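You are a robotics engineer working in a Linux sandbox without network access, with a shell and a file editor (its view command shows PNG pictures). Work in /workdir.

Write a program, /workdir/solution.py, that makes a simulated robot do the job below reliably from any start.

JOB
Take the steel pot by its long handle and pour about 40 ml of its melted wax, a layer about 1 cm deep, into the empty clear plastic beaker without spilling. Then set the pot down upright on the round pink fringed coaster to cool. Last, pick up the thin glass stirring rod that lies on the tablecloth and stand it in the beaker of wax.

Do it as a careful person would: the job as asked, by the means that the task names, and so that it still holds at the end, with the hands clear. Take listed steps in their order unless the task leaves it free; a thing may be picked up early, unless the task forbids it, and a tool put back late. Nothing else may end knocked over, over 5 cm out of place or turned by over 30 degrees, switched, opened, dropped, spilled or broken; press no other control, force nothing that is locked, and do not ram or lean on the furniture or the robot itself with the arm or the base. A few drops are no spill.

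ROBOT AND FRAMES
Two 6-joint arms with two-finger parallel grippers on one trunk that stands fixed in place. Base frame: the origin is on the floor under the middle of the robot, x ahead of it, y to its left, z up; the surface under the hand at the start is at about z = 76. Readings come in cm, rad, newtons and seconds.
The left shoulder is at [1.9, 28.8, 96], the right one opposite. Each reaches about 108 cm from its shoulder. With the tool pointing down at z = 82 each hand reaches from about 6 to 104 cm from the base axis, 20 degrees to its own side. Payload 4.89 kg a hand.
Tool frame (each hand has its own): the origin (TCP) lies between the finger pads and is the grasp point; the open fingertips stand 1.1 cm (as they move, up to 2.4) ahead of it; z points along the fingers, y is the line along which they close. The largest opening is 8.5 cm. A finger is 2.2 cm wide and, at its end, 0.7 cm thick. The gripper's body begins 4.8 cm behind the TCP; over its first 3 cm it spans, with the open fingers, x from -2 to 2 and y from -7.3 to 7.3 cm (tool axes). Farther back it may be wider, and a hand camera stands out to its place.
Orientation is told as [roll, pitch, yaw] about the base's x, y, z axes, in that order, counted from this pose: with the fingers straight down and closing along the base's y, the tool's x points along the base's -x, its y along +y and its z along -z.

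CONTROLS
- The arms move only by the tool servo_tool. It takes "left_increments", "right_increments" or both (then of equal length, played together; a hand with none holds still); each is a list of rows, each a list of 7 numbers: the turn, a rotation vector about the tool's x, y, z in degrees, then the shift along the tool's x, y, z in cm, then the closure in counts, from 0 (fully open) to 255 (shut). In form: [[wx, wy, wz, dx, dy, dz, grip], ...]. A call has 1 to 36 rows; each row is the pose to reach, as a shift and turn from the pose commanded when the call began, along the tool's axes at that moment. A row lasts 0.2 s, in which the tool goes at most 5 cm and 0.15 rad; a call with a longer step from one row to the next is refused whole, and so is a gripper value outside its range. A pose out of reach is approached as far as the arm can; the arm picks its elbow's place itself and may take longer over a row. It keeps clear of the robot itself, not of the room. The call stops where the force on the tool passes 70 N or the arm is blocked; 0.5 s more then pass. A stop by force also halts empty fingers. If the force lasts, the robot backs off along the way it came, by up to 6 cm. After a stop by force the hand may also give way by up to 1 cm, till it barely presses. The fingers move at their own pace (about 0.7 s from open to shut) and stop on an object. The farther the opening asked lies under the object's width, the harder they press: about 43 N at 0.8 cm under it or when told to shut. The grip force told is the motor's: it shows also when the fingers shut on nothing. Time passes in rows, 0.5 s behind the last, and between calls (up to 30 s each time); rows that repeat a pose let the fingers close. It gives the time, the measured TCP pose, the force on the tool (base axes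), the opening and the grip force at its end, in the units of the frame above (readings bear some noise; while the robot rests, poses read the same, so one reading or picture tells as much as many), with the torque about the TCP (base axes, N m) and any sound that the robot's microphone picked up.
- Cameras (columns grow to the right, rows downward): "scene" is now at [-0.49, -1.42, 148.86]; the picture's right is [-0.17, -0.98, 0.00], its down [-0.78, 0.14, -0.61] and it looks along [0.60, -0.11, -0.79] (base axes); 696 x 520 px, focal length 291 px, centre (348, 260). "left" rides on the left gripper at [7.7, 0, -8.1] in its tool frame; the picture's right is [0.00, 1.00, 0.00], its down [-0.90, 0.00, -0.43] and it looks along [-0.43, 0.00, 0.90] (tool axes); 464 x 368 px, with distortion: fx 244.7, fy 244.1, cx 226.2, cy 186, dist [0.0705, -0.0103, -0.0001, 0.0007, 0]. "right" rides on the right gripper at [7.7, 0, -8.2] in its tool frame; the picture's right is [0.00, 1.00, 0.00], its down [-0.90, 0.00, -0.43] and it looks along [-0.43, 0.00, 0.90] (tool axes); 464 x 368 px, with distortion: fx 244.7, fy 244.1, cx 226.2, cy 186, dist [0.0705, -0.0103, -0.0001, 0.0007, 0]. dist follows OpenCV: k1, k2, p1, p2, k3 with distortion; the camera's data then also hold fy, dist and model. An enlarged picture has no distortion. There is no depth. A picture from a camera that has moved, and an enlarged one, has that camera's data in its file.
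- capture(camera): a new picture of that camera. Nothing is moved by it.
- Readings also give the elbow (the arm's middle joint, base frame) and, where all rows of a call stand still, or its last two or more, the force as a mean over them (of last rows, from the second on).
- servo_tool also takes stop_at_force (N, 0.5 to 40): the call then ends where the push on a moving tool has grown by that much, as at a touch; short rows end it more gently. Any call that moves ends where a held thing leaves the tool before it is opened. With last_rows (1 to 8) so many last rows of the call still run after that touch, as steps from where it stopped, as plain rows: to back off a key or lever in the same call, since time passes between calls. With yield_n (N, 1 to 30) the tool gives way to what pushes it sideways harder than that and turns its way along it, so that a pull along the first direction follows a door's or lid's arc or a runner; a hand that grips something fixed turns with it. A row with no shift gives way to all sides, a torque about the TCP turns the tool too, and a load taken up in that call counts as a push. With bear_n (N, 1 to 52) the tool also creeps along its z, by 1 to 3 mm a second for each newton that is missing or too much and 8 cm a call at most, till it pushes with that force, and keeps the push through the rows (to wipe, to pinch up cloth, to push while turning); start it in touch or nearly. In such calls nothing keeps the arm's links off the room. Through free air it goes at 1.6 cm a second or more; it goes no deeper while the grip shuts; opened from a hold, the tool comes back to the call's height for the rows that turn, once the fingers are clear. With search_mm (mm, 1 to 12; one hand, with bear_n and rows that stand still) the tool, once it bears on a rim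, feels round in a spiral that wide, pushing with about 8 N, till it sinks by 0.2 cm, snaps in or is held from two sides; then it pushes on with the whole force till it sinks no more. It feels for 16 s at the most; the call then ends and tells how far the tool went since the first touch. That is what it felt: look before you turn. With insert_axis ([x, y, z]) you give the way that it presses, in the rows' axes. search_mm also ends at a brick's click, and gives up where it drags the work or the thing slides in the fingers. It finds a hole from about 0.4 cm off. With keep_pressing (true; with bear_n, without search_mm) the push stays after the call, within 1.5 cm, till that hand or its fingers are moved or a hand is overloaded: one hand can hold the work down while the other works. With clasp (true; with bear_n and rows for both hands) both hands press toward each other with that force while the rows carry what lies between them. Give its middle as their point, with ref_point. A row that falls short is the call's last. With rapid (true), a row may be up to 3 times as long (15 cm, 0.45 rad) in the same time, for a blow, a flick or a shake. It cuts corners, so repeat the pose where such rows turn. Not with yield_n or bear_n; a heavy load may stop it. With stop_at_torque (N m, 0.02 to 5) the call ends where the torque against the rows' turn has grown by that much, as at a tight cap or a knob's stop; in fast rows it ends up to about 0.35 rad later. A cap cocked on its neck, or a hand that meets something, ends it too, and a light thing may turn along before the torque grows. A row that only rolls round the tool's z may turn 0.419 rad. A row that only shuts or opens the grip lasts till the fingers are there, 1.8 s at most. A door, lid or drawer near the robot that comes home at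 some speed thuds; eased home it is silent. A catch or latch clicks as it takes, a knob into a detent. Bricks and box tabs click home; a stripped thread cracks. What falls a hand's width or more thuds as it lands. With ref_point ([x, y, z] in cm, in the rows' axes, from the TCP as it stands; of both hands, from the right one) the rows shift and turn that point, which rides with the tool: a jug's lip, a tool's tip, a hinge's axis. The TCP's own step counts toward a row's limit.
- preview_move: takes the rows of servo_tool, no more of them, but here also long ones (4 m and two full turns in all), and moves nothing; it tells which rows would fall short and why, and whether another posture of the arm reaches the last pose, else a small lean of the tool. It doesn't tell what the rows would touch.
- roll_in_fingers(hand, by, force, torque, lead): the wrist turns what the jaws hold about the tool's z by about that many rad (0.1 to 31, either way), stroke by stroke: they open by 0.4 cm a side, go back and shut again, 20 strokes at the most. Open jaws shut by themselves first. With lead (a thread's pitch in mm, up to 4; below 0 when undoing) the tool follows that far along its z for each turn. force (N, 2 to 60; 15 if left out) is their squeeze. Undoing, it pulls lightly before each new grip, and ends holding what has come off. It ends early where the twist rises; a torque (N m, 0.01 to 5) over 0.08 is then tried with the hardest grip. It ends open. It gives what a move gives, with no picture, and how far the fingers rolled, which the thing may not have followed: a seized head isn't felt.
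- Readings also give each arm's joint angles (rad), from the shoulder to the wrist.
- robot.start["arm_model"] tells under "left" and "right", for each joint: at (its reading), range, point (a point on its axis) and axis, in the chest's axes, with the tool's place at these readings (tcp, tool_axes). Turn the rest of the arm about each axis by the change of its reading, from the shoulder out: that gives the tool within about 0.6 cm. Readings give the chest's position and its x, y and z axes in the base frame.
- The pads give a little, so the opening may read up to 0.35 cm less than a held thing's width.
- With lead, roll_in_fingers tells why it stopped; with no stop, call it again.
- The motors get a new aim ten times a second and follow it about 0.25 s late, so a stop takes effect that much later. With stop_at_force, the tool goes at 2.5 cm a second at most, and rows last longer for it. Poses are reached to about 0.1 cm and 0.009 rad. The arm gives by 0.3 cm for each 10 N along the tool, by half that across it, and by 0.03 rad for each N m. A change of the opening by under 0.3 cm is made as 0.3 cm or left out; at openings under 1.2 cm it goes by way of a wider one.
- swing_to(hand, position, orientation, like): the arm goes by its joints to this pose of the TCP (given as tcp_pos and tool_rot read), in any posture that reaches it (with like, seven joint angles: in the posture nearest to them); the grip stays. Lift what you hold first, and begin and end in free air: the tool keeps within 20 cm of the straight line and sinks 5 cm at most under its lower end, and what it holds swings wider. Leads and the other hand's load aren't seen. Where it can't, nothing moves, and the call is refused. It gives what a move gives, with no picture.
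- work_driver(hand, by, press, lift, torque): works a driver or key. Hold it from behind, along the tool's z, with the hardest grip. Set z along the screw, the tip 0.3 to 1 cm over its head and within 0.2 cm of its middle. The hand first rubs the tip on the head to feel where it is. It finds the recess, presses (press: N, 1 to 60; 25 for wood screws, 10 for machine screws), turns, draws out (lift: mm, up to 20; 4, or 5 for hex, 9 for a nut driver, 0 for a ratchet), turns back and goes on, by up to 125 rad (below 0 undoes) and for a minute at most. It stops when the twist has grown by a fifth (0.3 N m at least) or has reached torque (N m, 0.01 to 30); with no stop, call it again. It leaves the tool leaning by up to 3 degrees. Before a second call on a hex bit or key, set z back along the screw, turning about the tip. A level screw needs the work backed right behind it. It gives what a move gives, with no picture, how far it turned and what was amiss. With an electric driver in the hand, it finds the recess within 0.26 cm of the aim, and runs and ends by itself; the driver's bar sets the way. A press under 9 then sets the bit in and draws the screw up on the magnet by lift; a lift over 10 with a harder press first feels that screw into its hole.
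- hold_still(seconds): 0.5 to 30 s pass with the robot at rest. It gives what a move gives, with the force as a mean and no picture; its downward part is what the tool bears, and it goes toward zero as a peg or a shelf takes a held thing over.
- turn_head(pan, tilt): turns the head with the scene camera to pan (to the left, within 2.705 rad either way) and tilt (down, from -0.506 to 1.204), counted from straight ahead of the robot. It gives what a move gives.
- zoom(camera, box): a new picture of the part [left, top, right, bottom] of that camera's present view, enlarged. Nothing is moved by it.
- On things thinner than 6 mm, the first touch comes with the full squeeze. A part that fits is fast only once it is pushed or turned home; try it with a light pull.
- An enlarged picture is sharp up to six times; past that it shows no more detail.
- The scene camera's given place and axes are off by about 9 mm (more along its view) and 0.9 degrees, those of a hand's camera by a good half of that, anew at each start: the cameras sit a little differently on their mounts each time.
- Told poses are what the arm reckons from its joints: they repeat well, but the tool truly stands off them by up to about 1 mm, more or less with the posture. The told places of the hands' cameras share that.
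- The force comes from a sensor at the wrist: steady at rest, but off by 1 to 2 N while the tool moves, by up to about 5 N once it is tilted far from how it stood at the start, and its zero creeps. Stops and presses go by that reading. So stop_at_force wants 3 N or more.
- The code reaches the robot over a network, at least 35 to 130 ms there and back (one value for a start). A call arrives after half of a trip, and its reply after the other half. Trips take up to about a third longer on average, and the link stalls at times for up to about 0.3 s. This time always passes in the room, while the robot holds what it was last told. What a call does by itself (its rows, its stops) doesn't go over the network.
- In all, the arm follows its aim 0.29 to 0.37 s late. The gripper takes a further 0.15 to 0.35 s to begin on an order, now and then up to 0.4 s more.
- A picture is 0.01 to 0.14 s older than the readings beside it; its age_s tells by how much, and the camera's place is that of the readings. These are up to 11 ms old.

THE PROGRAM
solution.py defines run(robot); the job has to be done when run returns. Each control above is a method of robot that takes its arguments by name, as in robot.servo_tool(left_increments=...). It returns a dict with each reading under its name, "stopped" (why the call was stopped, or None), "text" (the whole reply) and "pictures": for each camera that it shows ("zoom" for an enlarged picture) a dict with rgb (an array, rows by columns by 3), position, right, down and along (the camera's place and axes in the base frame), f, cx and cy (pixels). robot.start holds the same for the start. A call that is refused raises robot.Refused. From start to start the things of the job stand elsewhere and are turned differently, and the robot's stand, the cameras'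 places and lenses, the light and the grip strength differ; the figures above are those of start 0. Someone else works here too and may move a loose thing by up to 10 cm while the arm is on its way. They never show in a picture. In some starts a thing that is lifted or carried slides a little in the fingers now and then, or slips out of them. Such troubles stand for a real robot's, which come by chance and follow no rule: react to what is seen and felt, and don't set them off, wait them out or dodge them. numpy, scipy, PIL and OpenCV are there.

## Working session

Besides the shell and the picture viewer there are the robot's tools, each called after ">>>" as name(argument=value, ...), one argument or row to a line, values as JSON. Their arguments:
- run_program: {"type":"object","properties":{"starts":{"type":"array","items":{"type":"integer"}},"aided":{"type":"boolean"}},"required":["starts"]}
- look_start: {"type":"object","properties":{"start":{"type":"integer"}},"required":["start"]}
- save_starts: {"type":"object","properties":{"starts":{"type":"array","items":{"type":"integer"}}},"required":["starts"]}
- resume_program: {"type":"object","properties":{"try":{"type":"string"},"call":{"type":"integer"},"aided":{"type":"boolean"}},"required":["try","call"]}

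Start 0 reads:
time_s: 0.0
left_tcp_pos: [54.51, 13.01, 110.87]
left_tool_rot: [0.0, 0.0, 0.0]
left_wrist_force: [0.0, 0.0, 0.0]
left_ft_torque: [0.0, 0.0, 0.0]
left_grip_width: 8.52
left_grasp_force: 0.1
left_joint angles: [0.298, 0.138, 0.0, 1.511, 1.649, 1.571, 0.298]
left_elbow: [11.4, 39.6, 138.1]
right_tcp_pos: [59.42, -28.05, 113.22]
right_tool_rot: [-0.002, 0.0, 0.0]
right_wrist_force: [0.0, 0.0, 0.0]
right_ft_torque: [0.0, 0.0, 0.0]
right_grip_width: 8.52
right_grasp_force: 0.1
right_joint angles: [0.01, 0.105, 0.0, 1.489, 1.592, 1.573, 0.01]
right_elbow: [10.4, -41.3, 138.31]
chest position: [0.02, -0.01, 95.98]
chest axes: [[1.0, -0.0002, 0.0], [0.0002, 1.0, 0.0], [0.0, 0.0, 1.0]]
head pan, tilt: [-0.175, 0.916]
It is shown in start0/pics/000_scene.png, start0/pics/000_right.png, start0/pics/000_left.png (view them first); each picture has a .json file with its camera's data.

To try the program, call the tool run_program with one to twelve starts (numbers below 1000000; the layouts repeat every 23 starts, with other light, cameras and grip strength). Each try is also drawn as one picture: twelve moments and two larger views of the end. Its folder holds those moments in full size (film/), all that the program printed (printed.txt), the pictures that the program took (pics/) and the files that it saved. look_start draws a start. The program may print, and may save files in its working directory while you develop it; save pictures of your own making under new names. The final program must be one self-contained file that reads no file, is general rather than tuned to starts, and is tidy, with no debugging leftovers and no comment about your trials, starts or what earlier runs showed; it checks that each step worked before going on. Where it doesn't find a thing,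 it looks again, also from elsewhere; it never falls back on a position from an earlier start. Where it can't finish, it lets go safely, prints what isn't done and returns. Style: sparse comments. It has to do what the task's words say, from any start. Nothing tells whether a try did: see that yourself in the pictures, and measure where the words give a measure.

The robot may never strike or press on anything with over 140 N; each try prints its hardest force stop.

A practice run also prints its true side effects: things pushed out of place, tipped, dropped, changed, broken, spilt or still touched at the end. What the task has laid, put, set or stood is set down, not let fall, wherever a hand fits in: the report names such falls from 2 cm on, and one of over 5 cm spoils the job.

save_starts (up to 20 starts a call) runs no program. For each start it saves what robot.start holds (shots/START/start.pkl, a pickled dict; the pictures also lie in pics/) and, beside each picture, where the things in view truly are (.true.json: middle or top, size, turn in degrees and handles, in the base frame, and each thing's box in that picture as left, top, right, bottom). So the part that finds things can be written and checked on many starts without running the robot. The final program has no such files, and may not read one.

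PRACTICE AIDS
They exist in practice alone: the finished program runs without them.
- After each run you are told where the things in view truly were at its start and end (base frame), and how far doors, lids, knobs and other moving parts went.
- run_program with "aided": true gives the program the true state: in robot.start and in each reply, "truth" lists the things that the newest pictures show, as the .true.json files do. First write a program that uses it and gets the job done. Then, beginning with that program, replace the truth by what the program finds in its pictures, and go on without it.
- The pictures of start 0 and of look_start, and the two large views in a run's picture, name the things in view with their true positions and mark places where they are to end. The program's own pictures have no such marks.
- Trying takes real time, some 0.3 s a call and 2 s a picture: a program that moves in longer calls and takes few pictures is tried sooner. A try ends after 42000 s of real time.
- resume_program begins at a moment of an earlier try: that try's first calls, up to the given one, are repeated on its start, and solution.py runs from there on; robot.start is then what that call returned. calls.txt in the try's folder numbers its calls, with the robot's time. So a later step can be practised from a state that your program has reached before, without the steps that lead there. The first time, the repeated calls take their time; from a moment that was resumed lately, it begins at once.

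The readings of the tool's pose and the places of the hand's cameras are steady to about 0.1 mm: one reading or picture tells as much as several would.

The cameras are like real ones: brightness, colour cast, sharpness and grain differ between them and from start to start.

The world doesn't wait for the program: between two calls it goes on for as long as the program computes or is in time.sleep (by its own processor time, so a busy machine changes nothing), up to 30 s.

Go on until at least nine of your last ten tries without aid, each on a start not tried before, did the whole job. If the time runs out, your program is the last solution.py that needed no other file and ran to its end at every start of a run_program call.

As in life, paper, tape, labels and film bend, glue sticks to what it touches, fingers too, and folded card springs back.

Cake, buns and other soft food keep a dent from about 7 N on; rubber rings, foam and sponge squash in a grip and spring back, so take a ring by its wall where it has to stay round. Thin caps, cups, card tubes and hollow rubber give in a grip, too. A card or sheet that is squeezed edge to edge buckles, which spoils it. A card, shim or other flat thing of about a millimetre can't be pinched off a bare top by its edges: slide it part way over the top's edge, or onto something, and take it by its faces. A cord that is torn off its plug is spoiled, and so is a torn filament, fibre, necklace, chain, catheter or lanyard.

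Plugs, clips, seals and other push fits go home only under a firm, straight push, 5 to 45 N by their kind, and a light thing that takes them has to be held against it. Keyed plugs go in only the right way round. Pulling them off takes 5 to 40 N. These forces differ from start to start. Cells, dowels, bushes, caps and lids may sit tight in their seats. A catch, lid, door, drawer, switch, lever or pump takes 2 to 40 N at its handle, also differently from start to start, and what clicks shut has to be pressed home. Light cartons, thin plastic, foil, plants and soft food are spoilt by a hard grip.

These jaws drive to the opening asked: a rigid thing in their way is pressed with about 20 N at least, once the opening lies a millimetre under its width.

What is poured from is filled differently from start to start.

```bash
cd /workdir; ls -laR . | head -50; cat start0/pics/*.json; python3 -c "import sys; print(sys.version)"; nproc; free -g
```

```text
.:
total 16
drwxr-xr-x  4 agent agent 4096 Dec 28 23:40 .
drwxr-xr-x 22 root  root  4096 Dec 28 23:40 ..
drwxr-xr-x  2 agent agent 4096 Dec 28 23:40 pics
drwxr-xr-x  3 agent agent 4096 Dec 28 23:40 start0

./pics:
total 8
drwxr-xr-x 2 agent agent 4096 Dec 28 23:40 .
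drwxr-xr-x 4 agent agent 4096 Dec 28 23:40 ..

./start0:
total 12
drwxr-xr-x 3 agent agent 4096 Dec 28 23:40 .
drwxr-xr-x 4 agent agent 4096 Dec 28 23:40 ..
drwxr-xr-x 2 agent agent 4096 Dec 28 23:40 pics

./start0/pics:
total 1064
drwxr-xr-x 2 agent agent   4096 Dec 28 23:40 .
drwxr-xr-x 3 agent agent   4096 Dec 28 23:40 ..
-rw-r--r-- 1 agent agent    272 Jan  1  1970 000_left.json
-rw-r--r-- 1 agent agent 250313 Jan  1  1970 000_left.png
-rw-r--r-- 1 agent agent    274 Jan  1  1970 000_right.json
-rw-r--r-- 1 agent agent 298917 Jan  1  1970 000_right.png
-rw-r--r-- 1 agent agent    197 Jan  1  1970 000_scene.json
-rw-r--r-- 1 agent agent 515772 Jan  1  1970 000_scene.png
{"position": [46.86, 13.07, 118.95], "right": [-0.0008, 1.0, 0.0006], "down": [0.9021, 0.0005, 0.4315], "along": [0.4315, 0.0009, -0.9021], "f": 244.7, "cx": 226.2, "cy": 186.0, "fy": 244.1, "dist": [0.0705, -0.0103, -0.0001, 0.0007, 0], "model": "radial", "age_s": 0.036}{"position": [51.75, -28.03, 121.36], "right": [-0.0014, 1.0, -0.0003], "down": [0.9026, 0.0014, 0.4305], "along": [0.4305, 0.0004, -0.9026], "f": 244.7, "cx": 226.2, "cy": 186.0, "fy": 244.1, "dist": [0.0705, -0.0103, -0.0001, 0.0007, 0], "model": "radial", "age_s": 0.046}{"position": [-0.49, -1.42, 148.86], "right": [-0.1733, -0.9849, 0.0], "down": [-0.7814, 0.1375, -0.6087], "along": [0.5995, -0.1055, -0.7934], "f": 291.4, "cx": 348.0, "cy": 260.0, "age_s": 0.016}3.13.15 (main, Aug  5 2026, 12:25:43) [GCC 15.3.0]
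2
               total        used        free      shared  buff/cache   available
Mem:               3           0           3           0           0           3
Swap:              0           0           0
```

View /workdir/start0/pics/000_scene.png

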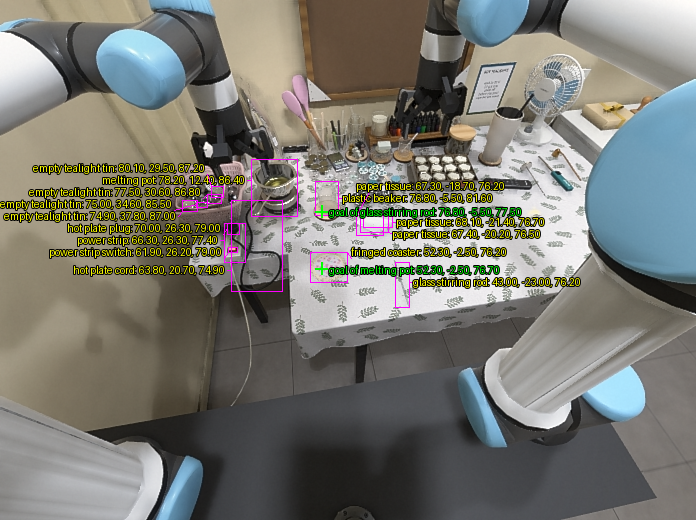

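View /workdir/start0/pics/000_right.png

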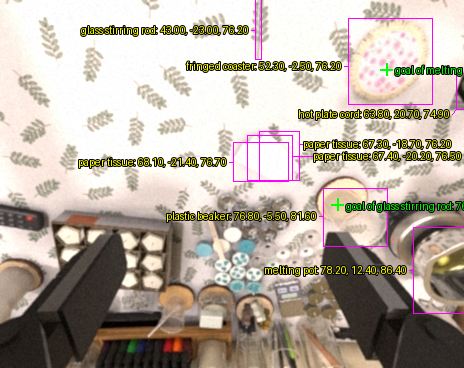

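View /workdir/start0/pics/000_left.png

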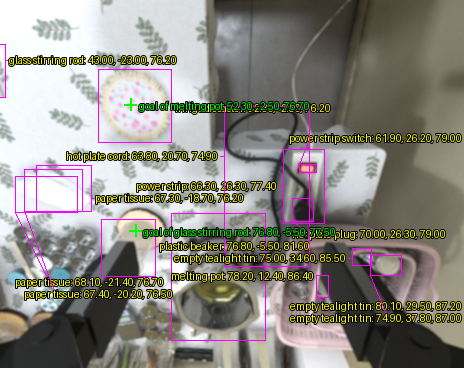

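>>> save_starts(
  starts=[0,1,2,3,4,5,6,7,8,9,10,11,12,13,14,15,16,17,18,19],
)

```text
shots/0: start.pkl, pics/000_scene.true.json, pics/000_right.true.json, pics/000_left.true.json
shots/1: start.pkl, pics/000_scene.true.json, pics/000_right.true.json, pics/000_left.true.json
shots/2: start.pkl, pics/000_scene.true.json, pics/000_right.true.json, pics/000_left.true.json
shots/3: start.pkl, pics/000_scene.true.json, pics/000_right.true.json, pics/000_left.true.json
shots/4: start.pkl, pics/000_scene.true.json, pics/000_right.true.json, pics/000_left.true.json
shots/5: start.pkl, pics/000_scene.true.json, pics/000_right.true.json, pics/000_left.true.json
shots/6: start.pkl, pics/000_scene.true.json, pics/000_right.true.json, pics/000_left.true.json
shots/7: start.pkl, pics/000_scene.true.json, pics/000_right.true.json, pics/000_left.true.json
shots/8: start.pkl, pics/000_scene.true.json, pics/000_right.true.json, pics/000_left.true.json
shots/9: start.pkl, pics/000_scene.true.json, pics/000_right.true.json, pics/000_left.true.json
shots/10: start.pkl, pics/000_scene.true.json, pics/000_right.true.json, pics/000_left.true.json
shots/11: start.pkl, pics/000_scene.true.json, pics/000_right.true.json, pics/000_left.true.json
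shots/12: start.pkl, pics/000_scene.true.json, pics/000_right.true.json, pics/000_left.true.json
shots/13: start.pkl, pics/000_scene.true.json, pics/000_right.true.json, pics/000_left.true.json
shots/14: start.pkl, pics/000_scene.true.json, pics/000_right.true.json, pics/000_left.true.json
shots/15: start.pkl, pics/000_scene.true.json, pics/000_right.true.json, pics/000_left.true.json
shots/16: start.pkl, pics/000_scene.true.json, pics/000_right.true.json, pics/000_left.true.json
shots/17: start.pkl, pics/000_scene.true.json, pics/000_right.true.json, pics/000_left.true.json
shots/18: start.pkl, pics/000_scene.true.json, pics/000_right.true.json, pics/000_left.true.json
shots/19: start.pkl, pics/000_scene.true.json, pics/000_right.true.json, pics/000_left.true.json
```

>>> save_starts(
  starts=[20,21,22,23,24,25],
)

```text
shots/20: start.pkl, pics/000_scene.true.json, pics/000_right.true.json, pics/000_left.true.json
shots/21: start.pkl, pics/000_scene.true.json, pics/000_right.true.json, pics/000_left.true.json
shots/22: start.pkl, pics/000_scene.true.json, pics/000_right.true.json, pics/000_left.true.json
shots/23: start.pkl, pics/000_scene.true.json, pics/000_right.true.json, pics/000_left.true.json
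shots/24: start.pkl, pics/000_scene.true.json, pics/000_right.true.json, pics/000_left.true.json
shots/25: start.pkl, pics/000_scene.true.json, pics/000_right.true.json, pics/000_left.true.json
```

```bash
cd /workdir; ls shots/0 shots/0/pics; cat shots/0/pics/000_scene.true.json; echo; python3 -c "
import pickle
d=pickle.load(open('shots/0/start.pkl','rb'))
for k,v in d.items():
    if k=='pictures':
        for c,p in v.items(): print(c,{a:(b if a!='rgb' else b.shape) for a,b in p.items()})
    else: print(k,repr(v))
"
```

```text
shots/0:
pics
start.pkl

shots/0/pics:
000_left.json
000_left.png
000_left.true.json
000_right.json
000_right.png
000_right.true.json
000_scene.json
000_scene.png
000_scene.true.json
{"time_s": 0.0, "things": [{"name": "melting pot", "centre": [78.2, 12.4, 86.4], "size": [12.4, 28.9, 6.5], "yaw": -109.0, "tilt": 0, "foot_top_z": [83.2, 89.7], "handles": [[70.1, 15.2, 89.1]], "box": [251, 159, 297, 216]}, {"name": "plastic beaker", "centre": [76.8, -5.5, 81.6], "size": [7.3, 7.1, 9.1], "yaw": -132.0, "tilt": 0, "foot_top_z": [77.1, 86.2], "box": [315, 181, 338, 215]}, {"name": "fringed coaster", "centre": [52.3, -2.5, 76.2], "size": [11.4, 11.4, 0.4], "yaw": 61.0, "tilt": 0, "foot_top_z": [76.0, 76.4], "box": [310, 252, 347, 282]}, {"name": "glass stirring rod", "centre": [43.0, -23.0, 76.2], "size": [0.5, 0.5, 16.0], "yaw": -90.0, "tilt": 90, "foot_top_z": [76.0, 76.5], "box": [395, 262, 409, 307]}, {"name": "wax beaker", "top": [76.8, -5.5, 77.5], "size": [4.6, 4.6], "yaw": -132.0}, {"name": "power strip switch", "centre": [61.9, 26.2, 79.0], "handles": [[61.9, 26.2, 79.3]], "moves": "turns", "axis": [1.0, 0.0, 0.0], "pivot": [61.9, 26.3, 78.8], "now": 12.0, "shut_open": [-12.0, 12.0], "box": [228, 247, 237, 252]}, {"name": "hot plate plug",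 "centre": [70.0, 26.3, 79.0], "size": [3.2, 3.3, 3.6], "yaw": -90.0, "tilt": 0, "foot_top_z": [77.2, 80.8], "box": [227, 223, 239, 234]}, {"name": "empty tealight tin", "centre": [77.5, 30.6, 86.8], "size": [3.8, 3.8, 1.4], "yaw": -93.0, "tilt": 37, "foot_top_z": [84.6, 88.9], "box": [207, 194, 221, 203]}, {"name": "power strip", "centre": [66.3, 26.3, 77.4], "size": [5.2, 14.0, 2.8], "yaw": -90.0, "tilt": 0, "foot_top_z": [76.0, 78.8], "box": [224, 223, 245, 262]}, {"name": "hot plate cord", "centre": [63.8, 20.7, 74.9], "corners": [[84.2, 17.9, 77.8], [80.9, 22.7, 76.8], [54.1, 25.3, 68.4], [57.1, 12.6, 73.3]], "top_z": 80.3, "box": [231, 200, 282, 291]}, {"name": "paper tissue", "centre": [68.1, -21.4, 76.7], "corners": [[72.3, -18.3, 76.3], [68.1, -16.4, 76.6], [64.2, -24.8, 76.9], [67.8, -26.7, 76.0]], "top_z": 78.1, "own_corners": [[68.5, -16.4, 76.6], [68.1, -16.4, 76.6], [68.1, -16.4, 76.7], [68.5, -16.5, 76.7]], "lies_open": 0.29, "box": [363, 215, 392, 227]}, {"name": "paper tissue", "centre": [67.4, -20.2, 76.5], "corners": [[72.1, -18.1, 76.1], [68.4, -15.4, 76.2], [62.9, -22.7, 76.6], [66.1, -25.4, 76.0]], "top_z": 77.9, "own_corners": [[68.8, -15.4, 76.2], [68.4, -15.4, 76.2], [68.4, -15.4, 76.3], [68.8, -15.5, 76.4]], "lies_open": 0.28, "box": [360, 215, 388, 232]}, {"name": "empty tealight tin", "centre": [80.1, 29.5, 87.2], "size": [3.8, 3.8, 1.4], "yaw": -80.0, "tilt": 153, "foot_top_z": [85.7, 88.7], "box": [211, 186, 223, 197]}, {"name": "paper tissue", "centre": [67.3, -18.7, 76.2], "corners": [[72.3, -17.4, 76.1], [69.1, -14.1, 76.1], [62.4, -20.5, 76.0], [65.2, -23.7, 76.1]], "top_z": 77.3, "own_corners": [[69.5, -14.2, 76.0], [69.1, -14.1, 76.1], [69.0, -14.1, 76.1], [69.4, -14.3, 76.2]], "lies_open": 0.29, "box": [356, 215, 383, 235]}, {"name":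 "empty tealight tin", "centre": [75.0, 34.6, 85.5], "size": [3.8, 3.8, 1.4], "yaw": -90.0, "tilt": 14, "foot_top_z": [84.4, 86.7], "box": [196, 202, 207, 207]}, {"name": "empty tealight tin", "centre": [74.9, 37.8, 87.0], "size": [3.8, 3.8, 1.4], "yaw": -107.0, "tilt": 155, "foot_top_z": [85.5, 88.6], "box": [182, 200, 197, 211]}]}
stopped None
text 'time_s: 0.0\nleft_tcp_pos: [54.51, 13.01, 110.87]\nleft_tool_rot: [0.0, 0.0, 0.0]\nleft_wrist_force: [0.0, 0.0, 0.0]\nleft_ft_torque: [0.0, 0.0, 0.0]\nleft_grip_width: 8.52\nleft_grasp_force: 0.1\nleft_joint angles: [0.298, 0.138, 0.0, 1.511, 1.649, 1.571, 0.298]\nleft_elbow: [11.4, 39.6, 138.1]\nright_tcp_pos: [59.42, -28.05, 113.22]\nright_tool_rot: [-0.002, 0.0, 0.0]\nright_wrist_force: [0.0, 0.0, 0.0]\nright_ft_torque: [0.0, 0.0, 0.0]\nright_grip_width: 8.52\nright_grasp_force: 0.1\nright_joint angles: [0.01, 0.105, 0.0, 1.489, 1.592, 1.573, 0.01]\nright_elbow: [10.4, -41.3, 138.31]\nchest position: [0.02, -0.01, 95.98]\nchest axes: [[1.0, -0.0002, 0.0], [0.0002, 1.0, 0.0], [0.0, 0.0, 1.0]]\nhead pan, tilt: [-0.175, 0.916]'
time_s 0.0
left_tcp_pos [54.51, 13.01, 110.87]
left_tool_rot [0.0, 0.0, 0.0]
left_wrist_force [0.0, 0.0, 0.0]
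left_ft_torque [0.0, 0.0, 0.0]
left_grip_width 8.52
left_grasp_force 0.1
left_joint angles [0.298, 0.138, 0.0, 1.511, 1.649, 1.571, 0.298]
left_elbow [11.4, 39.6, 138.1]
right_tcp_pos [59.42, -28.05, 113.22]
right_tool_rot [-0.002, 0.0, 0.0]
right_wrist_force [0.0, 0.0, 0.0]
right_ft_torque [0.0, 0.0, 0.0]
right_grip_width 8.52
right_grasp_force 0.1
right_joint angles [0.01, 0.105, 0.0, 1.489, 1.592, 1.573, 0.01]
right_elbow [10.4, -41.3, 138.31]
chest position [0.02, -0.01, 95.98]
chest axes [[1.0, -0.0002, 0.0], [0.0002, 1.0, 0.0], [0.0, 0.0, 1.0]]
head pan, tilt [-0.175, 0.916]
scene {'position': array([ -0.49,  -1.42, 148.86]), 'right': array([-0.1733, -0.9849,  0.    ]), 'down': array([-0.7814,  0.1375, -0.6087]), 'along': array([ 0.5995, -0.1055, -0.7934]), 'f': 291.4, 'cx': 348.0, 'cy': 260.0, 'age_s': 0.016, 'rgb': (520, 696, 3)}
right {'position': array([ 51.75, -28.03, 121.36]), 'right': array([-1.4e-03,  1.0e+00, -3.0e-04]), 'down': array([0.9026, 0.0014, 0.4305]), 'along': array([ 4.305e-01,  4.000e-04, -9.026e-01]), 'f': 244.7, 'cx': 226.2, 'cy': 186.0, 'fy': 244.1, 'dist': array([ 0.0705, -0.0103, -0.0001,  0.0007,  0.    ]), 'model': 'radial', 'age_s': 0.046, 'rgb': (368, 464, 3)}
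left {'position': array([ 46.86,  13.07, 118.95]), 'right': array([-8.e-04,  1.e+00,  6.e-04]), 'down': array([9.021e-01, 5.000e-04, 4.315e-01]), 'along': array([ 4.315e-01,  9.000e-04, -9.021e-01]), 'f': 244.7, 'cx': 226.2, 'cy': 186.0, 'fy': 244.1, 'dist': array([ 0.0705, -0.0103, -0.0001,  0.0007,  0.    ]), 'model': 'radial', 'age_s': 0.036, 'rgb': (368, 464, 3)}
arm_model {'left': {'at': [0.29845, 0.13701, 0.0, 1.51146, 1.64916, 1.57062, 0.29828], 'range': [[-2.96706, 2.96706], [-1.65806, 1.95477], [0.0, 0.0], [0.03491, 2.86234], [-1.15192, 4.76475], [-2.96706, 2.96706], [-3.05433, 3.05433]], 'point': [[6.0, 42.0, 0.0], [1.94, 28.81, 0.0], [1.94, 28.81, 0.0], [11.35, 39.62, 42.1], [48.7, 28.13, 39.05], [44.96, 15.99, 39.05], [54.53, 13.05, 29.06]], 'axis': [[0.0, 0.0, -1.0], [0.2941, 0.9558, 0.0], [0.0, 0.0, 0.0], [0.2941, 0.9558, 0.0], [-0.2941, -0.9558, 0.0], [0.9558, -0.2941, 0.0005], [-0.0004, 0.0004, 1.0]], 'slides': [False, False, False, False, False, False, False], 'tcp': [54.53, 13.04, 14.86], 'tool_axes': [[-1.0, 0.0001, -0.0004], [0.0001, 1.0, -0.0004], [0.0004, -0.0004, -1.0]]}, 'right': {'at': [0.01117, 0.10385, 0.0, 1.48894, 1.59191, 1.57184, 0.0103], 'range': [[-2.96706, 2.96706], [-1.65806, 1.95477], [0.0, 0.0], [0.03491, 2.86234], [-1.15192, 4.76475], [-2.96706, 2.96706], [-3.05433, 3.05433]], 'point': [[6.0, -42.0, 0.0], [5.85, -28.2, 0.0], [5.85, -28.2, 0.0], [10.4, -41.25, 42.27], [49.59, -40.81, 41.41], [49.44, -28.11, 41.41], [59.44, -28.01, 31.4]], 'axis': [[0.0, 0.0, 1.0], [-0.0112, 0.9999, 0.0], [0.0, 0.0, 0.0], [-0.0112, 0.9999, 0.0], [0.0112, -0.9999, 0.0], [-0.9999, -0.0112, 0.0008], [-0.0008, -0.0011, -1.0]], 'slides': [False, False, False, False, False, False, False], 'tcp': [59.43, -28.03, 17.2], 'tool_axes': [[-1.0, -0.0008, 0.0008], [-0.0008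, 1.0, -0.0011], [-0.0008, -0.0011, -1.0]]}}
```

```bash
cd /workdir; python3 -c "
import pickle,json
for s in range(26):
    d=pickle.load(open(f'shots/{s}/start.pkl','rb'))
    T={}
    for c in ['scene','left','right']:
        for t in json.load(open(f'shots/{s}/pics/000_{c}.true.json'))['things']:
            T.setdefault(t['name'],t)
    print(s,'L',d['left_tcp_pos'],d['left_tool_rot'],'R',d['right_tcp_pos'],'head',d['head pan, tilt'], 'chest', d['chest position'])
    for n in ['melting pot','plastic beaker','fringed coaster','glass stirring rod']:
        t=T.get(n)
        print('   ',n,t and (t['centre'],t['size'],t['yaw'],t['foot_top_z'],t.get('handles')))
    print('    others',sorted(set(T)-{'melting pot','plastic beaker','fringed coaster','glass stirring rod'}) if s<2 else '')
"
```

```text
0 L [54.51, 13.01, 110.87] [0.0, 0.0, 0.0] R [59.42, -28.05, 113.22] head [-0.175, 0.916] chest [0.02, -0.01, 95.98]
    melting pot ([78.2, 12.4, 86.4], [12.4, 28.9, 6.5], -109.0, [83.2, 89.7], [[70.1, 15.2, 89.1]])
    plastic beaker ([76.8, -5.5, 81.6], [7.3, 7.1, 9.1], -132.0, [77.1, 86.2], None)
    fringed coaster ([52.3, -2.5, 76.2], [11.4, 11.4, 0.4], 61.0, [76.0, 76.4], None)
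    glass stirring rod ([43.0, -23.0, 76.2], [0.5, 0.5, 16.0], -90.0, [76.0, 76.5], None)
    others ['empty tealight tin', 'hot plate cord', 'hot plate plug', 'paper tissue', 'power strip', 'power strip switch', 'wax beaker']
1 L [63.51, 19.87, 109.85] [0.0, 0.0, 0.004] R [52.15, -20.47, 119.79] head [0.176, 0.953] chest [-0.0, 0.01, 95.99]
    melting pot ([83.2, 17.4, 86.4], [12.4, 28.9, 6.5], -109.0, [83.2, 89.7], [[75.1, 20.2, 89.1]])
    plastic beaker ([81.8, -0.5, 81.6], [7.3, 7.1, 9.1], -132.0, [77.1, 86.2], None)
    fringed coaster ([55.6, -1.1, 76.2], [11.4, 11.4, 0.4], -50.0, [76.0, 76.4], None)
    glass stirring rod ([48.0, -18.0, 76.2], [0.5, 0.5, 16.0], -90.0, [76.0, 76.5], None)
    others ['empty tealight tin', 'hot plate cord', 'hot plate plug', 'power strip', 'power strip switch', 'wax beaker']
2 L [52.06, 20.95, 117.6] [0.002, -0.002, 0.001] R [50.41, -24.46, 112.6] head [-0.154, 0.808] chest [-0.01, 0.01, 96.01]
    melting pot ([82.3, 16.1, 86.4], [12.4, 28.9, 6.5], -90.0, [83.2, 89.7], [[73.8, 16.1, 89.1]])
    plastic beaker ([81.8, -0.5, 81.6], [7.3, 7.1, 9.1], -132.0, [77.1, 86.2], None)
    fringed coaster ([57.0, -3.2, 76.2], [11.4, 11.4, 0.4], 155.0, [76.0, 76.4], None)
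    glass stirring rod ([48.0, -18.0, 76.2], [0.5, 0.5, 16.0], -90.0, [76.0, 76.5], None)
    others 
3 L [60.02, 25.57, 113.1] [0.0, 0.0, 0.0] R [46.16, -11.03, 118.14] head [0.33, 0.763] chest [0.0, 0.0, 96.0]
    melting pot ([78.2, 22.4, 86.4], [12.4, 28.9, 6.5], -109.0, [83.2, 89.7], [[70.1, 25.2, 89.1]])
    plastic beaker ([76.8, 4.5, 81.6], [7.3, 7.1, 9.1], -132.0, [77.1, 86.2], None)
    fringed coaster ([42.8, 15.2, 76.2], [11.4, 11.4, 0.4], -174.0, [76.0, 76.4], None)
    glass stirring rod ([43.0, -13.0, 76.2], [0.5, 0.5, 16.0], -90.0, [76.0, 76.5], None)
    others 
4 L [45.31, 14.2, 119.98] [0.0, -0.002, 0.002] R [58.1, -34.35, 113.93] head [-0.077, 0.827] chest [-0.01, 0.01, 96.0]
    melting pot ([78.2, 12.4, 86.4], [12.4, 28.9, 6.5], -109.0, [83.2, 89.7], [[70.1, 15.2, 89.1]])
    plastic beaker ([76.8, -5.5, 81.6], [7.3, 7.1, 9.1], -132.0, [77.1, 86.2], None)
    fringed coaster ([53.4, -2.4, 76.2], [11.4, 11.4, 0.4], -114.0, [76.0, 76.4], None)
    glass stirring rod ([43.0, -23.0, 76.2], [0.5, 0.5, 16.0], -90.0, [76.0, 76.5], None)
    others 
5 L [54.79, 26.48, 117.49] [-0.002, 0.0, 0.0] R [51.09, -23.04, 113.54] head [0.162, 0.813] chest [0.01, 0.0, 96.0]
    melting pot ([83.2, 17.4, 86.4], [12.4, 28.9, 6.5], -109.0, [83.2, 89.7], [[75.1, 20.2, 89.1]])
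    plastic beaker ([81.8, -0.5, 81.6], [7.3, 7.1, 9.1], -132.0, [77.1, 86.2], None)
    fringed coaster ([53.6, -10.4, 76.2], [11.4, 11.4, 0.4], -6.0, [76.0, 76.4], None)
    glass stirring rod ([48.0, -18.0, 76.2], [0.5, 0.5, 16.0], -90.0, [76.0, 76.5], None)
    others 
6 L [52.6, 19.45, 115.54] [0.0, -0.002, 0.002] R [55.03, -30.52, 111.57] head [0.152, 0.946] chest [-0.0, 0.02, 96.0]
    melting pot ([88.2, 12.4, 86.4], [12.4, 28.9, 6.5], -109.0, [83.2, 89.7], [[80.1, 15.2, 89.1]])
    plastic beaker ([86.8, -5.5, 81.6], [7.3, 7.1, 9.1], -132.0, [77.1, 86.2], None)
    fringed coaster ([60.7, 4.4, 76.2], [11.4, 11.4, 0.4], -7.0, [76.0, 76.4], None)
    glass stirring rod ([53.0, -23.0, 76.2], [0.5, 0.5, 16.0], -90.0, [76.0, 76.5], None)
    others 
7 L [60.77, 30.52, 114.9] [0.002, 0.0, 0.002] R [53.45, -16.91, 114.07] head [0.264, 0.991] chest [-0.0, 0.0, 96.01]
    melting pot ([82.5, 15.6, 86.4], [12.4, 28.9, 6.5], -91.0, [83.2, 89.7], [[74.0, 15.8, 89.1]])
    plastic beaker ([81.8, -0.5, 81.6], [7.3, 7.1, 9.1], -132.0, [77.1, 86.2], None)
    fringed coaster ([63.8, 6.6, 76.2], [11.4, 11.4, 0.4], 61.0, [76.0, 76.4], None)
    glass stirring rod ([48.0, -18.0, 76.2], [0.5, 0.5, 16.0], -90.0, [76.0, 76.5], None)
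    others 
8 L [57.37, 19.43, 113.29] [0.0, 0.0, -0.002] R [51.34, -22.48, 110.72] head [0.326, 0.974] chest [0.02, 0.01, 96.0]
    melting pot ([83.2, 17.4, 86.4], [12.4, 28.9, 6.5], -109.0, [83.2, 89.7], [[75.1, 20.2, 89.1]])
    plastic beaker ([81.8, -0.5, 81.6], [7.3, 7.1, 9.1], -132.0, [77.1, 86.2], None)
    fringed coaster ([64.8, 1.1, 76.2], [11.4, 11.4, 0.4], -31.0, [76.0, 76.4], None)
    glass stirring rod ([48.0, -18.0, 76.2], [0.5, 0.5, 16.0], -90.0, [76.0, 76.5], None)
    others 
9 L [53.61, 16.32, 113.65] [0.0, 0.001, 0.0] R [52.0, -20.96, 116.24] head [0.133, 0.82] chest [0.01, -0.0, 96.0]
    melting pot ([78.2, 12.4, 86.4], [12.4, 28.9, 6.5], -109.0, [83.2, 89.7], [[70.1, 15.2, 89.1]])
    plastic beaker ([76.8, -5.5, 81.6], [7.3, 7.1, 9.1], -132.0, [77.1, 86.2], None)
    fringed coaster ([57.3, -1.4, 76.2], [11.4, 11.4, 0.4], 87.0, [76.0, 76.4], None)
    glass stirring rod ([43.0, -23.0, 76.2], [0.5, 0.5, 16.0], -90.0, [76.0, 76.5], None)
    others 
10 L [51.8, 21.45, 119.73] [0.0, 0.0, 0.0] R [49.35, -26.53, 110.14] head [0.309, 0.827] chest [-0.01, -0.01, 96.0]
    melting pot ([82.2, 16.2, 86.4], [12.4, 28.9, 6.5], -90.0, [83.2, 89.7], [[73.7, 16.3, 89.1]])
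    plastic beaker ([81.8, -0.5, 81.6], [7.3, 7.1, 9.1], -132.0, [77.1, 86.2], None)
    fringed coaster ([62.0, -2.2, 76.2], [11.4, 11.4, 0.4], -60.0, [76.0, 76.4], None)
    glass stirring rod ([48.0, -18.0, 76.2], [0.5, 0.5, 16.0], -90.0, [76.0, 76.5], None)
    others 
11 L [53.32, 26.22, 117.64] [0.0, 0.0, 0.0] R [52.52, -19.39, 113.1] head [0.291, 0.941] chest [0.02, -0.0, 95.98]
    melting pot ([78.2, 17.4, 86.4], [12.4, 28.9, 6.5], -109.0, [83.2, 89.7], [[70.1, 20.2, 89.1]])
    plastic beaker ([76.8, -0.5, 81.6], [7.3, 7.1, 9.1], -132.0, [77.1, 86.2], None)
    fringed coaster ([37.7, 1.8, 76.2], [11.4, 11.4, 0.4], -6.0, [76.0, 76.4], None)
    glass stirring rod ([43.0, -18.0, 76.2], [0.5, 0.5, 16.0], -90.0, [76.0, 76.5], None)
    others 
12 L [63.49, 25.88, 109.19] [0.0, 0.0, 0.0] R [53.84, -15.51, 117.08] head [0.012, 0.833] chest [-0.0, -0.01, 96.0]
    melting pot ([88.2, 22.4, 86.4], [12.4, 28.9, 6.5], -109.0, [83.2, 89.7], [[80.1, 25.2, 89.1]])
    plastic beaker ([86.8, 4.5, 81.6], [7.3, 7.1, 9.1], -132.0, [77.1, 86.2], None)
    fringed coaster ([57.3, -3.9, 76.2], [11.4, 11.4, 0.4], 138.0, [76.0, 76.4], None)
    glass stirring rod ([53.0, -13.0, 76.2], [0.5, 0.5, 16.0], -90.0, [76.0, 76.5], None)
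    others 
13 L [53.51, 16.79, 118.8] [0.0, 0.0, 0.0] R [53.57, -26.33, 117.0] head [0.154, 0.817] chest [-0.01, -0.0, 96.01]
    melting pot ([78.2, 17.4, 86.4], [12.4, 28.9, 6.5], -109.0, [83.2, 89.7], [[70.1, 20.2, 89.1]])
    plastic beaker ([76.8, -0.5, 81.6], [7.3, 7.1, 9.1], -132.0, [77.1, 86.2], None)
    fringed coaster ([52.0, -0.3, 76.2], [11.4, 11.4, 0.4], -37.0, [76.0, 76.4], None)
    glass stirring rod ([43.0, -18.0, 76.2], [0.5, 0.5, 16.0], -90.0, [76.0, 76.5], None)
    others 
14 L [51.96, 20.95, 119.21] [0.0, 0.0, -0.002] R [59.87, -20.96, 110.75] head [0.147, 0.763] chest [0.01, -0.0, 96.01]
    melting pot ([83.2, 22.4, 86.4], [12.4, 28.9, 6.5], -109.0, [83.2, 89.7], [[75.1, 25.2, 89.1]])
    plastic beaker ([81.8, 4.5, 81.6], [7.3, 7.1, 9.1], -132.0, [77.1, 86.2], None)
    fringed coaster ([63.6, 2.5, 76.2], [11.4, 11.4, 0.4], 68.0, [76.0, 76.4], None)
    glass stirring rod ([48.0, -13.0, 76.2], [0.5, 0.5, 16.0], -90.0, [76.0, 76.5], None)
    others 
15 L [64.88, 28.29, 109.23] [0.0, 0.0, 0.0] R [53.02, -18.14, 118.58] head [-0.026, 0.684] chest [-0.03, 0.01, 96.0]
    melting pot ([88.2, 17.4, 86.4], [12.4, 28.9, 6.5], -109.0, [83.2, 89.7], [[80.1, 20.2, 89.1]])
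    plastic beaker ([86.8, -0.5, 81.6], [7.3, 7.1, 9.1], -132.0, [77.1, 86.2], None)
    fringed coaster ([59.7, 1.7, 76.2], [11.4, 11.4, 0.4], 37.0, [76.0, 76.4], None)
    glass stirring rod ([53.0, -18.0, 76.2], [0.5, 0.5, 16.0], -90.0, [76.0, 76.5], None)
    others 
16 L [60.1, 30.19, 112.95] [0.0, 0.0, 0.0] R [52.26, -20.25, 118.98] head [0.316, 0.845] chest [-0.01, 0.0, 95.99]
    melting pot ([78.2, 17.4, 86.4], [12.4, 28.9, 6.5], -109.0, [83.2, 89.7], [[70.1, 20.2, 89.1]])
    plastic beaker ([76.8, -0.5, 81.6], [7.3, 7.1, 9.1], -132.0, [77.1, 86.2], None)
    fringed coaster ([50.1, -6.5, 76.2], [11.4, 11.4, 0.4], -4.0, [76.0, 76.4], None)
    glass stirring rod ([43.0, -18.0, 76.2], [0.5, 0.5, 16.0], -90.0, [76.0, 76.5], None)
    others 
17 L [59.82, 27.21, 111.8] [0.0, 0.0, 0.0] R [51.52, -22.04, 113.33] head [-0.099, 0.86] chest [0.01, 0.0, 96.0]
    melting pot ([83.2, 17.4, 86.4], [12.4, 28.9, 6.5], -109.0, [83.2, 89.7], [[75.1, 20.2, 89.1]])
    plastic beaker ([81.8, -0.5, 81.6], [7.3, 7.1, 9.1], -132.0, [77.1, 86.2], None)
    fringed coaster ([62.1, 9.7, 76.2], [11.4, 11.4, 0.4], -3.0, [76.0, 76.4], None)
    glass stirring rod ([48.0, -18.0, 76.2], [0.5, 0.5, 16.0], -90.0, [76.0, 76.5], None)
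    others 
18 L [56.55, 19.1, 114.82] [0.0, 0.0, 0.0] R [52.0, -20.89, 110.3] head [-0.202, 0.805] chest [0.0, -0.01, 96.0]
    melting pot ([83.2, 17.4, 86.4], [12.4, 28.9, 6.5], -109.0, [83.2, 89.7], [[75.1, 20.2, 89.1]])
    plastic beaker ([81.8, -0.5, 81.6], [7.3, 7.1, 9.1], -132.0, [77.1, 86.2], None)
    fringed coaster ([53.2, 7.2, 76.2], [11.4, 11.4, 0.4], 149.0, [76.0, 76.4], None)
    glass stirring rod ([48.0, -18.0, 76.2], [0.5, 0.5, 16.0], -90.0, [76.0, 76.5], None)
    others 
19 L [52.7, 19.12, 115.69] [0.0, 0.0, 0.0] R [50.16, -24.98, 116.09] head [0.127, 0.831] chest [0.01, -0.01, 96.01]
    melting pot ([83.2, 12.4, 86.4], [12.4, 28.9, 6.5], -109.0, [83.2, 89.7], [[75.1, 15.2, 89.1]])
    plastic beaker ([81.8, -5.5, 81.6], [7.3, 7.1, 9.1], -132.0, [77.1, 86.2], None)
    fringed coaster ([48.0, -11.3, 76.2], [11.4, 11.4, 0.4], -75.0, [76.0, 76.4], None)
    glass stirring rod ([48.0, -23.0, 76.2], [0.5, 0.5, 16.0], -90.0, [76.0, 76.5], None)
    others 
20 L [52.12, 20.61, 112.03] [0.0, 0.0, -0.002] R [51.22, -22.75, 115.16] head [0.195, 0.929] chest [0.02, 0.01, 96.0]
    melting pot ([83.2, 17.4, 86.4], [12.4, 28.9, 6.5], -109.0, [83.2, 89.7], [[75.1, 20.2, 89.1]])
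    plastic beaker ([81.8, -0.5, 81.6], [7.3, 7.1, 9.1], -132.0, [77.1, 86.2], None)
    fringed coaster ([59.9, -4.3, 76.2], [11.4, 11.4, 0.4], -131.0, [76.0, 76.4], None)
    glass stirring rod ([48.0, -18.0, 76.2], [0.5, 0.5, 16.0], -90.0, [76.0, 76.5], None)
    others 
21 L [45.38, 13.82, 118.86] [0.0, 0.0, 0.0] R [50.03, -25.3, 116.1] head [-0.119, 0.813] chest [0.01, 0.01, 96.02]
    melting pot ([78.2, 17.4, 86.4], [12.4, 28.9, 6.5], -109.0, [83.2, 89.7], [[70.1, 20.2, 89.1]])
    plastic beaker ([76.8, -0.5, 81.6], [7.3, 7.1, 9.1], -132.0, [77.1, 86.2], None)
    fringed coaster ([54.5, -4.8, 76.2], [11.4, 11.4, 0.4], -19.0, [76.0, 76.4], None)
    glass stirring rod ([43.0, -18.0, 76.2], [0.5, 0.5, 16.0], -90.0, [76.0, 76.5], None)
    others 
22 L [61.01, 38.05, 116.68] [0.0, 0.0, 0.0] R [46.06, -11.35, 118.23] head [0.028, 0.819] chest [-0.0, -0.01, 95.99]
    melting pot ([83.2, 22.4, 86.4], [12.4, 28.9, 6.5], -109.0, [83.2, 89.7], [[75.1, 25.2, 89.1]])
    plastic beaker ([81.8, 4.5, 81.6], [7.3, 7.1, 9.1], -132.0, [77.1, 86.2], None)
    fringed coaster ([64.0, 13.3, 76.2], [11.4, 11.4, 0.4], -67.0, [76.0, 76.4], None)
    glass stirring rod ([48.0, -13.0, 76.2], [0.5, 0.5, 16.0], -90.0, [76.0, 76.5], None)
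    others 
23 L [52.15, 20.41, 117.94] [-0.002, 0.002, 0.0] R [52.02, -20.86, 116.98] head [-0.091, 0.824] chest [0.0, -0.0, 96.0]
    melting pot ([78.2, 12.4, 86.4], [12.4, 28.9, 6.5], -109.0, [83.2, 89.7], [[70.1, 15.2, 89.1]])
    plastic beaker ([76.8, -5.5, 81.6], [7.3, 7.1, 9.1], -132.0, [77.1, 86.2], None)
    fringed coaster ([52.3, -2.5, 76.2], [11.4, 11.4, 0.4], 61.0, [76.0, 76.4], None)
    glass stirring rod ([43.0, -23.0, 76.2], [0.5, 0.5, 16.0], -90.0, [76.0, 76.5], None)
    others 
24 L [53.58, 16.17, 111.51] [0.0, 0.0, -0.004] R [51.39, -22.39, 117.79] head [0.117, 0.82] chest [-0.0, 0.01, 95.99]
    melting pot ([83.2, 17.4, 86.4], [12.4, 28.9, 6.5], -109.0, [83.2, 89.7], [[75.1, 20.2, 89.1]])
    plastic beaker ([81.8, -0.5, 81.6], [7.3, 7.1, 9.1], -132.0, [77.1, 86.2], None)
    fringed coaster ([55.6, -1.1, 76.2], [11.4, 11.4, 0.4], -50.0, [76.0, 76.4], None)
    glass stirring rod ([48.0, -18.0, 76.2], [0.5, 0.5, 16.0], -90.0, [76.0, 76.5], None)
    others 
25 L [53.41, 16.98, 116.51] [0.0, 0.0, -0.002] R [52.48, -19.69, 113.09] head [-0.056, 0.946] chest [0.01, 0.02, 96.01]
    melting pot ([82.3, 16.1, 86.4], [12.4, 28.9, 6.5], -90.0, [83.2, 89.7], [[73.8, 16.1, 89.1]])
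    plastic beaker ([81.8, -0.5, 81.6], [7.3, 7.1, 9.1], -132.0, [77.1, 86.2], None)
    fringed coaster ([57.0, -3.2, 76.2], [11.4, 11.4, 0.4], 155.0, [76.0, 76.4], None)
    glass stirring rod ([48.0, -18.0, 76.2], [0.5, 0.5, 16.0], -90.0, [76.0, 76.5], None)
    others 
```

```bash
cd /workdir; mkdir -p view; python3 -c "
import pickle,json,numpy as np,cv2
ims=[]
for s in range(24):
    d=pickle.load(open(f'shots/{s}/start.pkl','rb'))
    im=d['pictures']['scene']['rgb'][:,:,::-1].copy()
    cv2.putText(im,str(s),(10,30),0,1,(0,0,255),2)
    ims.append(im)
for k in range(4):
    a=ims[6*k:6*k+6]
    cv2.imwrite(f'view/sc{k}.png',np.vstack([np.hstack(a[:3]),np.hstack(a[3:])]))
"
```

```text
(no output)
```

View /workdir/view/sc0.png

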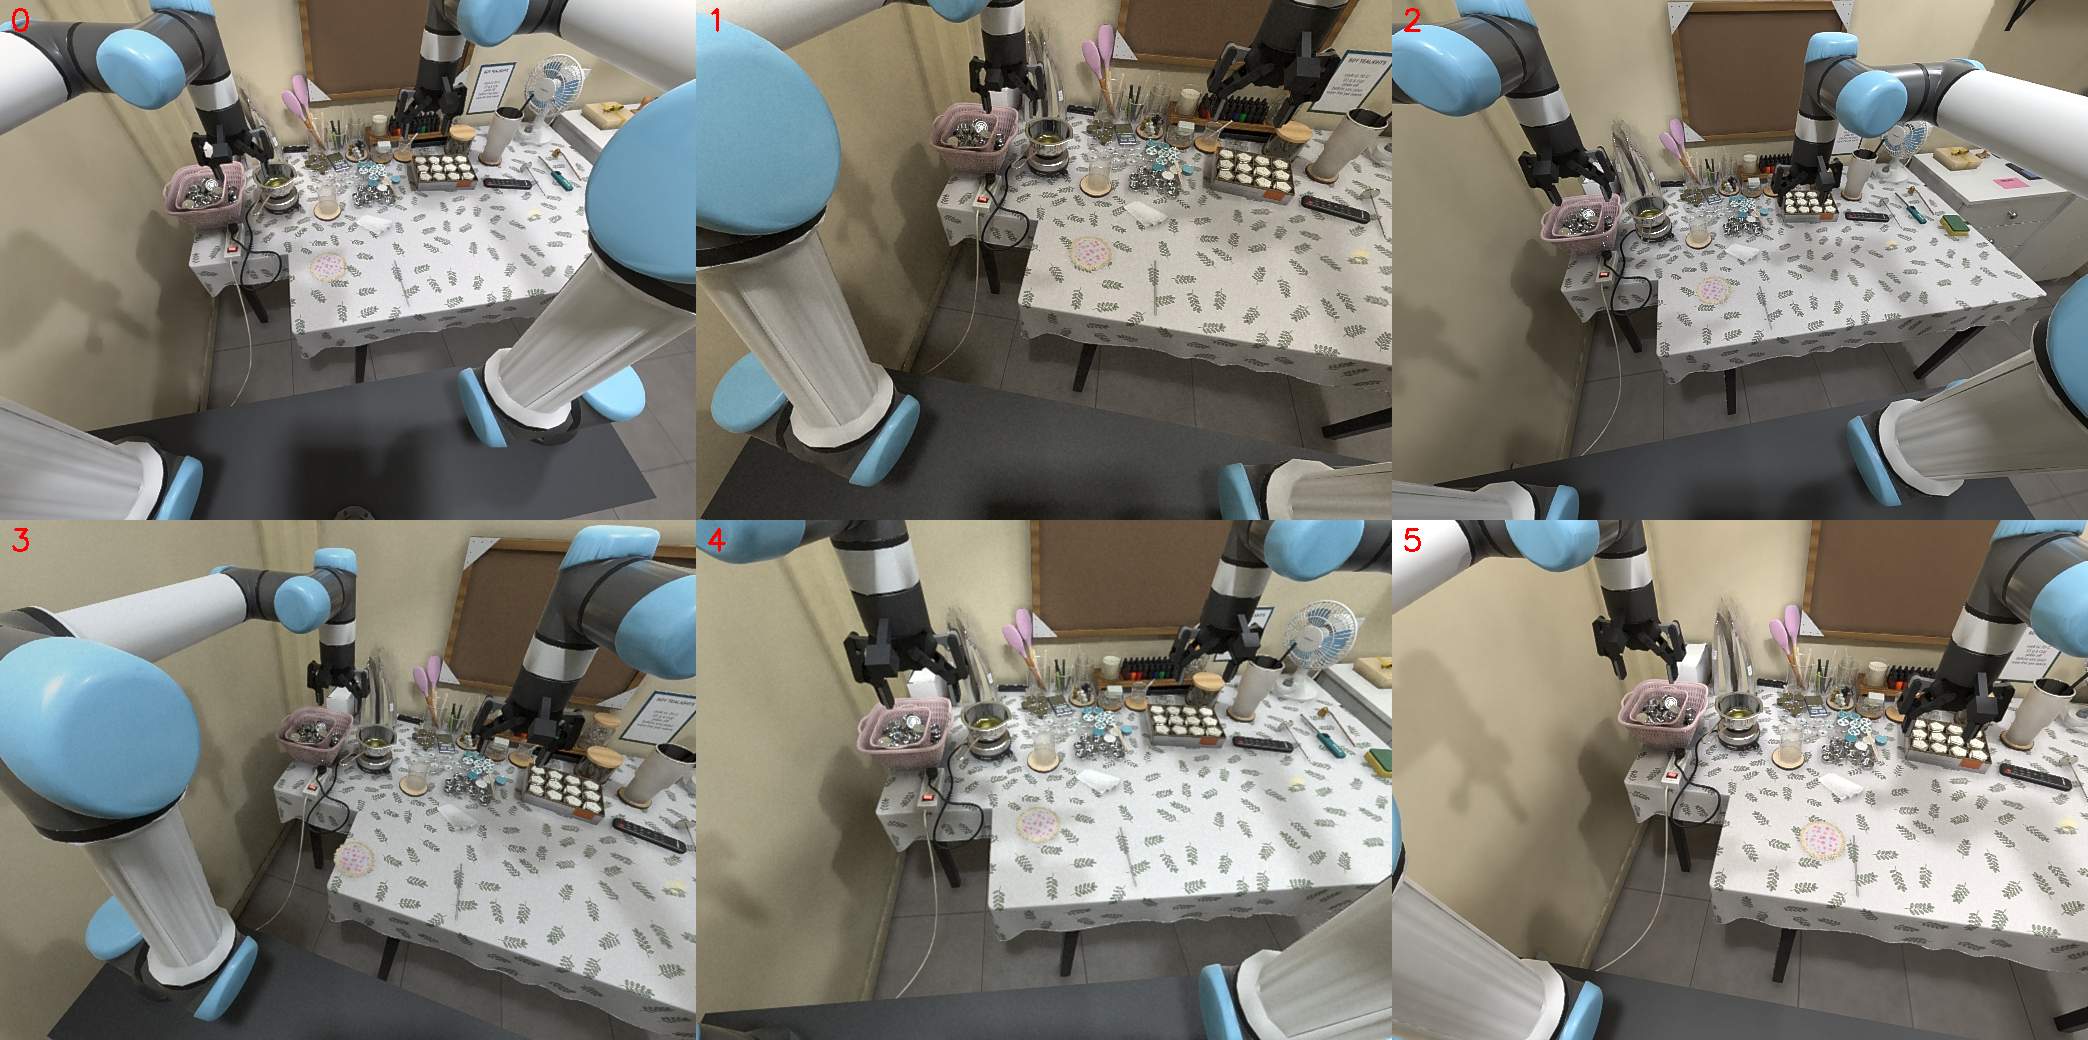

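```bash
cd /workdir; mkdir -p dev; cat > dev/base.py <<'EOF'
import numpy as np, cv2
from scipy.spatial.transform import Rotation as Rot

R0 = np.diag([-1.0, 1.0, -1.0])

def unit(v):
    v = np.asarray(v, float)
    return v / np.linalg.norm(v)

def rot(axis, deg):
    return Rot.from_rotvec(unit(axis) * np.radians(deg)).as_matrix()

class Bot:
    def __init__(self, robot):
        self.r = robot
        self.last = robot.start
        self.cmd = {h: self.pose(h) for h in ("left", "right")}
        self.grip = {h: int(np.clip(round(255*(1-self.last[h+'_grip_width']/8.5)),0,255)) for h in ("left","right")}
    def pose(self, h):
        return (np.array(self.last[h + "_tcp_pos"], float),
                Rot.from_euler("xyz", self.last[h + "_tool_rot"]).as_matrix() @ R0)
    def path(self, h, poses, grip=None, **kw):
        if grip is not None: self.grip[h]=grip
        for i in range(0, len(poses), 36):
            p0, r0 = self.pose(h)
            rows = []
            for p, r in poses[i:i+36]:
                rows.append([*np.degrees(Rot.from_matrix(r0.T @ r).as_rotvec()), *(r0.T @ (p - p0)), self.grip[h]])
            self.last = self.r.servo_tool(**{h + "_increments": [[float(x) for x in r] for r in rows]}, **kw)
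            if self.last["stopped"]:
                print('stopped', self.last['stopped'])
                break
        return self.last
    def move(self, h, p, r=None, step=4.0, turn=7.0, grip=None, hold=0, **kw):
        p0, r0 = self.pose(h)
        p = np.asarray(p, float)
        r = r0 if r is None else r
        w = Rot.from_matrix(r @ r0.T).as_rotvec()
        n = int(max(1, np.ceil(np.linalg.norm(p - p0) / step), np.ceil(np.degrees(np.linalg.norm(w)) / turn)))
        ts = list(np.arange(1, n + 1) / n)+[1.0]*hold
        return self.path(h, [(p0 + t * (p - p0), Rot.from_rotvec(t * w).as_matrix() @ r0) for t in ts], grip, **kw)

def project(c, P):
    P = np.atleast_2d(P) - c['position']
    x, y, z = P @ c['right'], P @ c['down'], P @ c['along']
    x, y = x / z, y / z
    if 'dist' in c:
        k1,k2,p1,p2,k3 = c['dist']; r2 = x*x+y*y
        s = 1+k1*r2+k2*r2*r2+k3*r2**3
        x, y = x*s+2*p1*x*y+p2*(r2+2*x*x), y*s+p1*(r2+2*y*y)+2*p2*x*y
    return np.stack([c['cx'] + c['f'] * x, c['cy'] + c.get('fy', c['f']) * y], -1)

def truth(d, name):
    for t in d['truth']:
        if t['name']==name: return t
EOF
cat dev/base.py > solution.py; cat >> solution.py <<'EOF'

def run(robot):
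    b = Bot(robot)
    s = robot.start
    print(type(s['truth']), str(s['truth'])[:300])
    c = s['pictures']['scene']
    for P,h in [([76,14,86],45),([76.8,-5.5,81],30),([43,-23,76],40),([52,-2,76],40)]:
        u,v = project(c,P)[0]
        z = robot.zoom(camera='scene', box=[u-h*1.33,v-h,u+h*1.33,v+h])
        print(z['text'])
        print({k:(v if k!='rgb' else v.shape) for k,v in z['pictures']['zoom'].items()})
    r=b.move('left',[68,15,102])
    print(r['text'], r['pictures'].keys())
    robot.capture(camera='left')
    robot.zoom(camera='left',box=[116,60,348,244])
    r=b.move('left',[58,17,98], rot([0,1,0],-40)@R0)
    robot.capture(camera='left')
    robot.zoom(camera='left',box=[116,60,348,244])
    r=b.move('left',[55,25,110], R0)
    r=b.move('right',[66,-8,92], rot([0,1,0],-40)@R0)
    robot.capture(camera='right')
    robot.zoom(camera='right',box=[116,60,348,244])
    r=b.move('right',[45,-23,92], R0)
    robot.capture(camera='right')
    robot.zoom(camera='right',box=[116,20,348,204])
EOF
```

```text
(no output)
```

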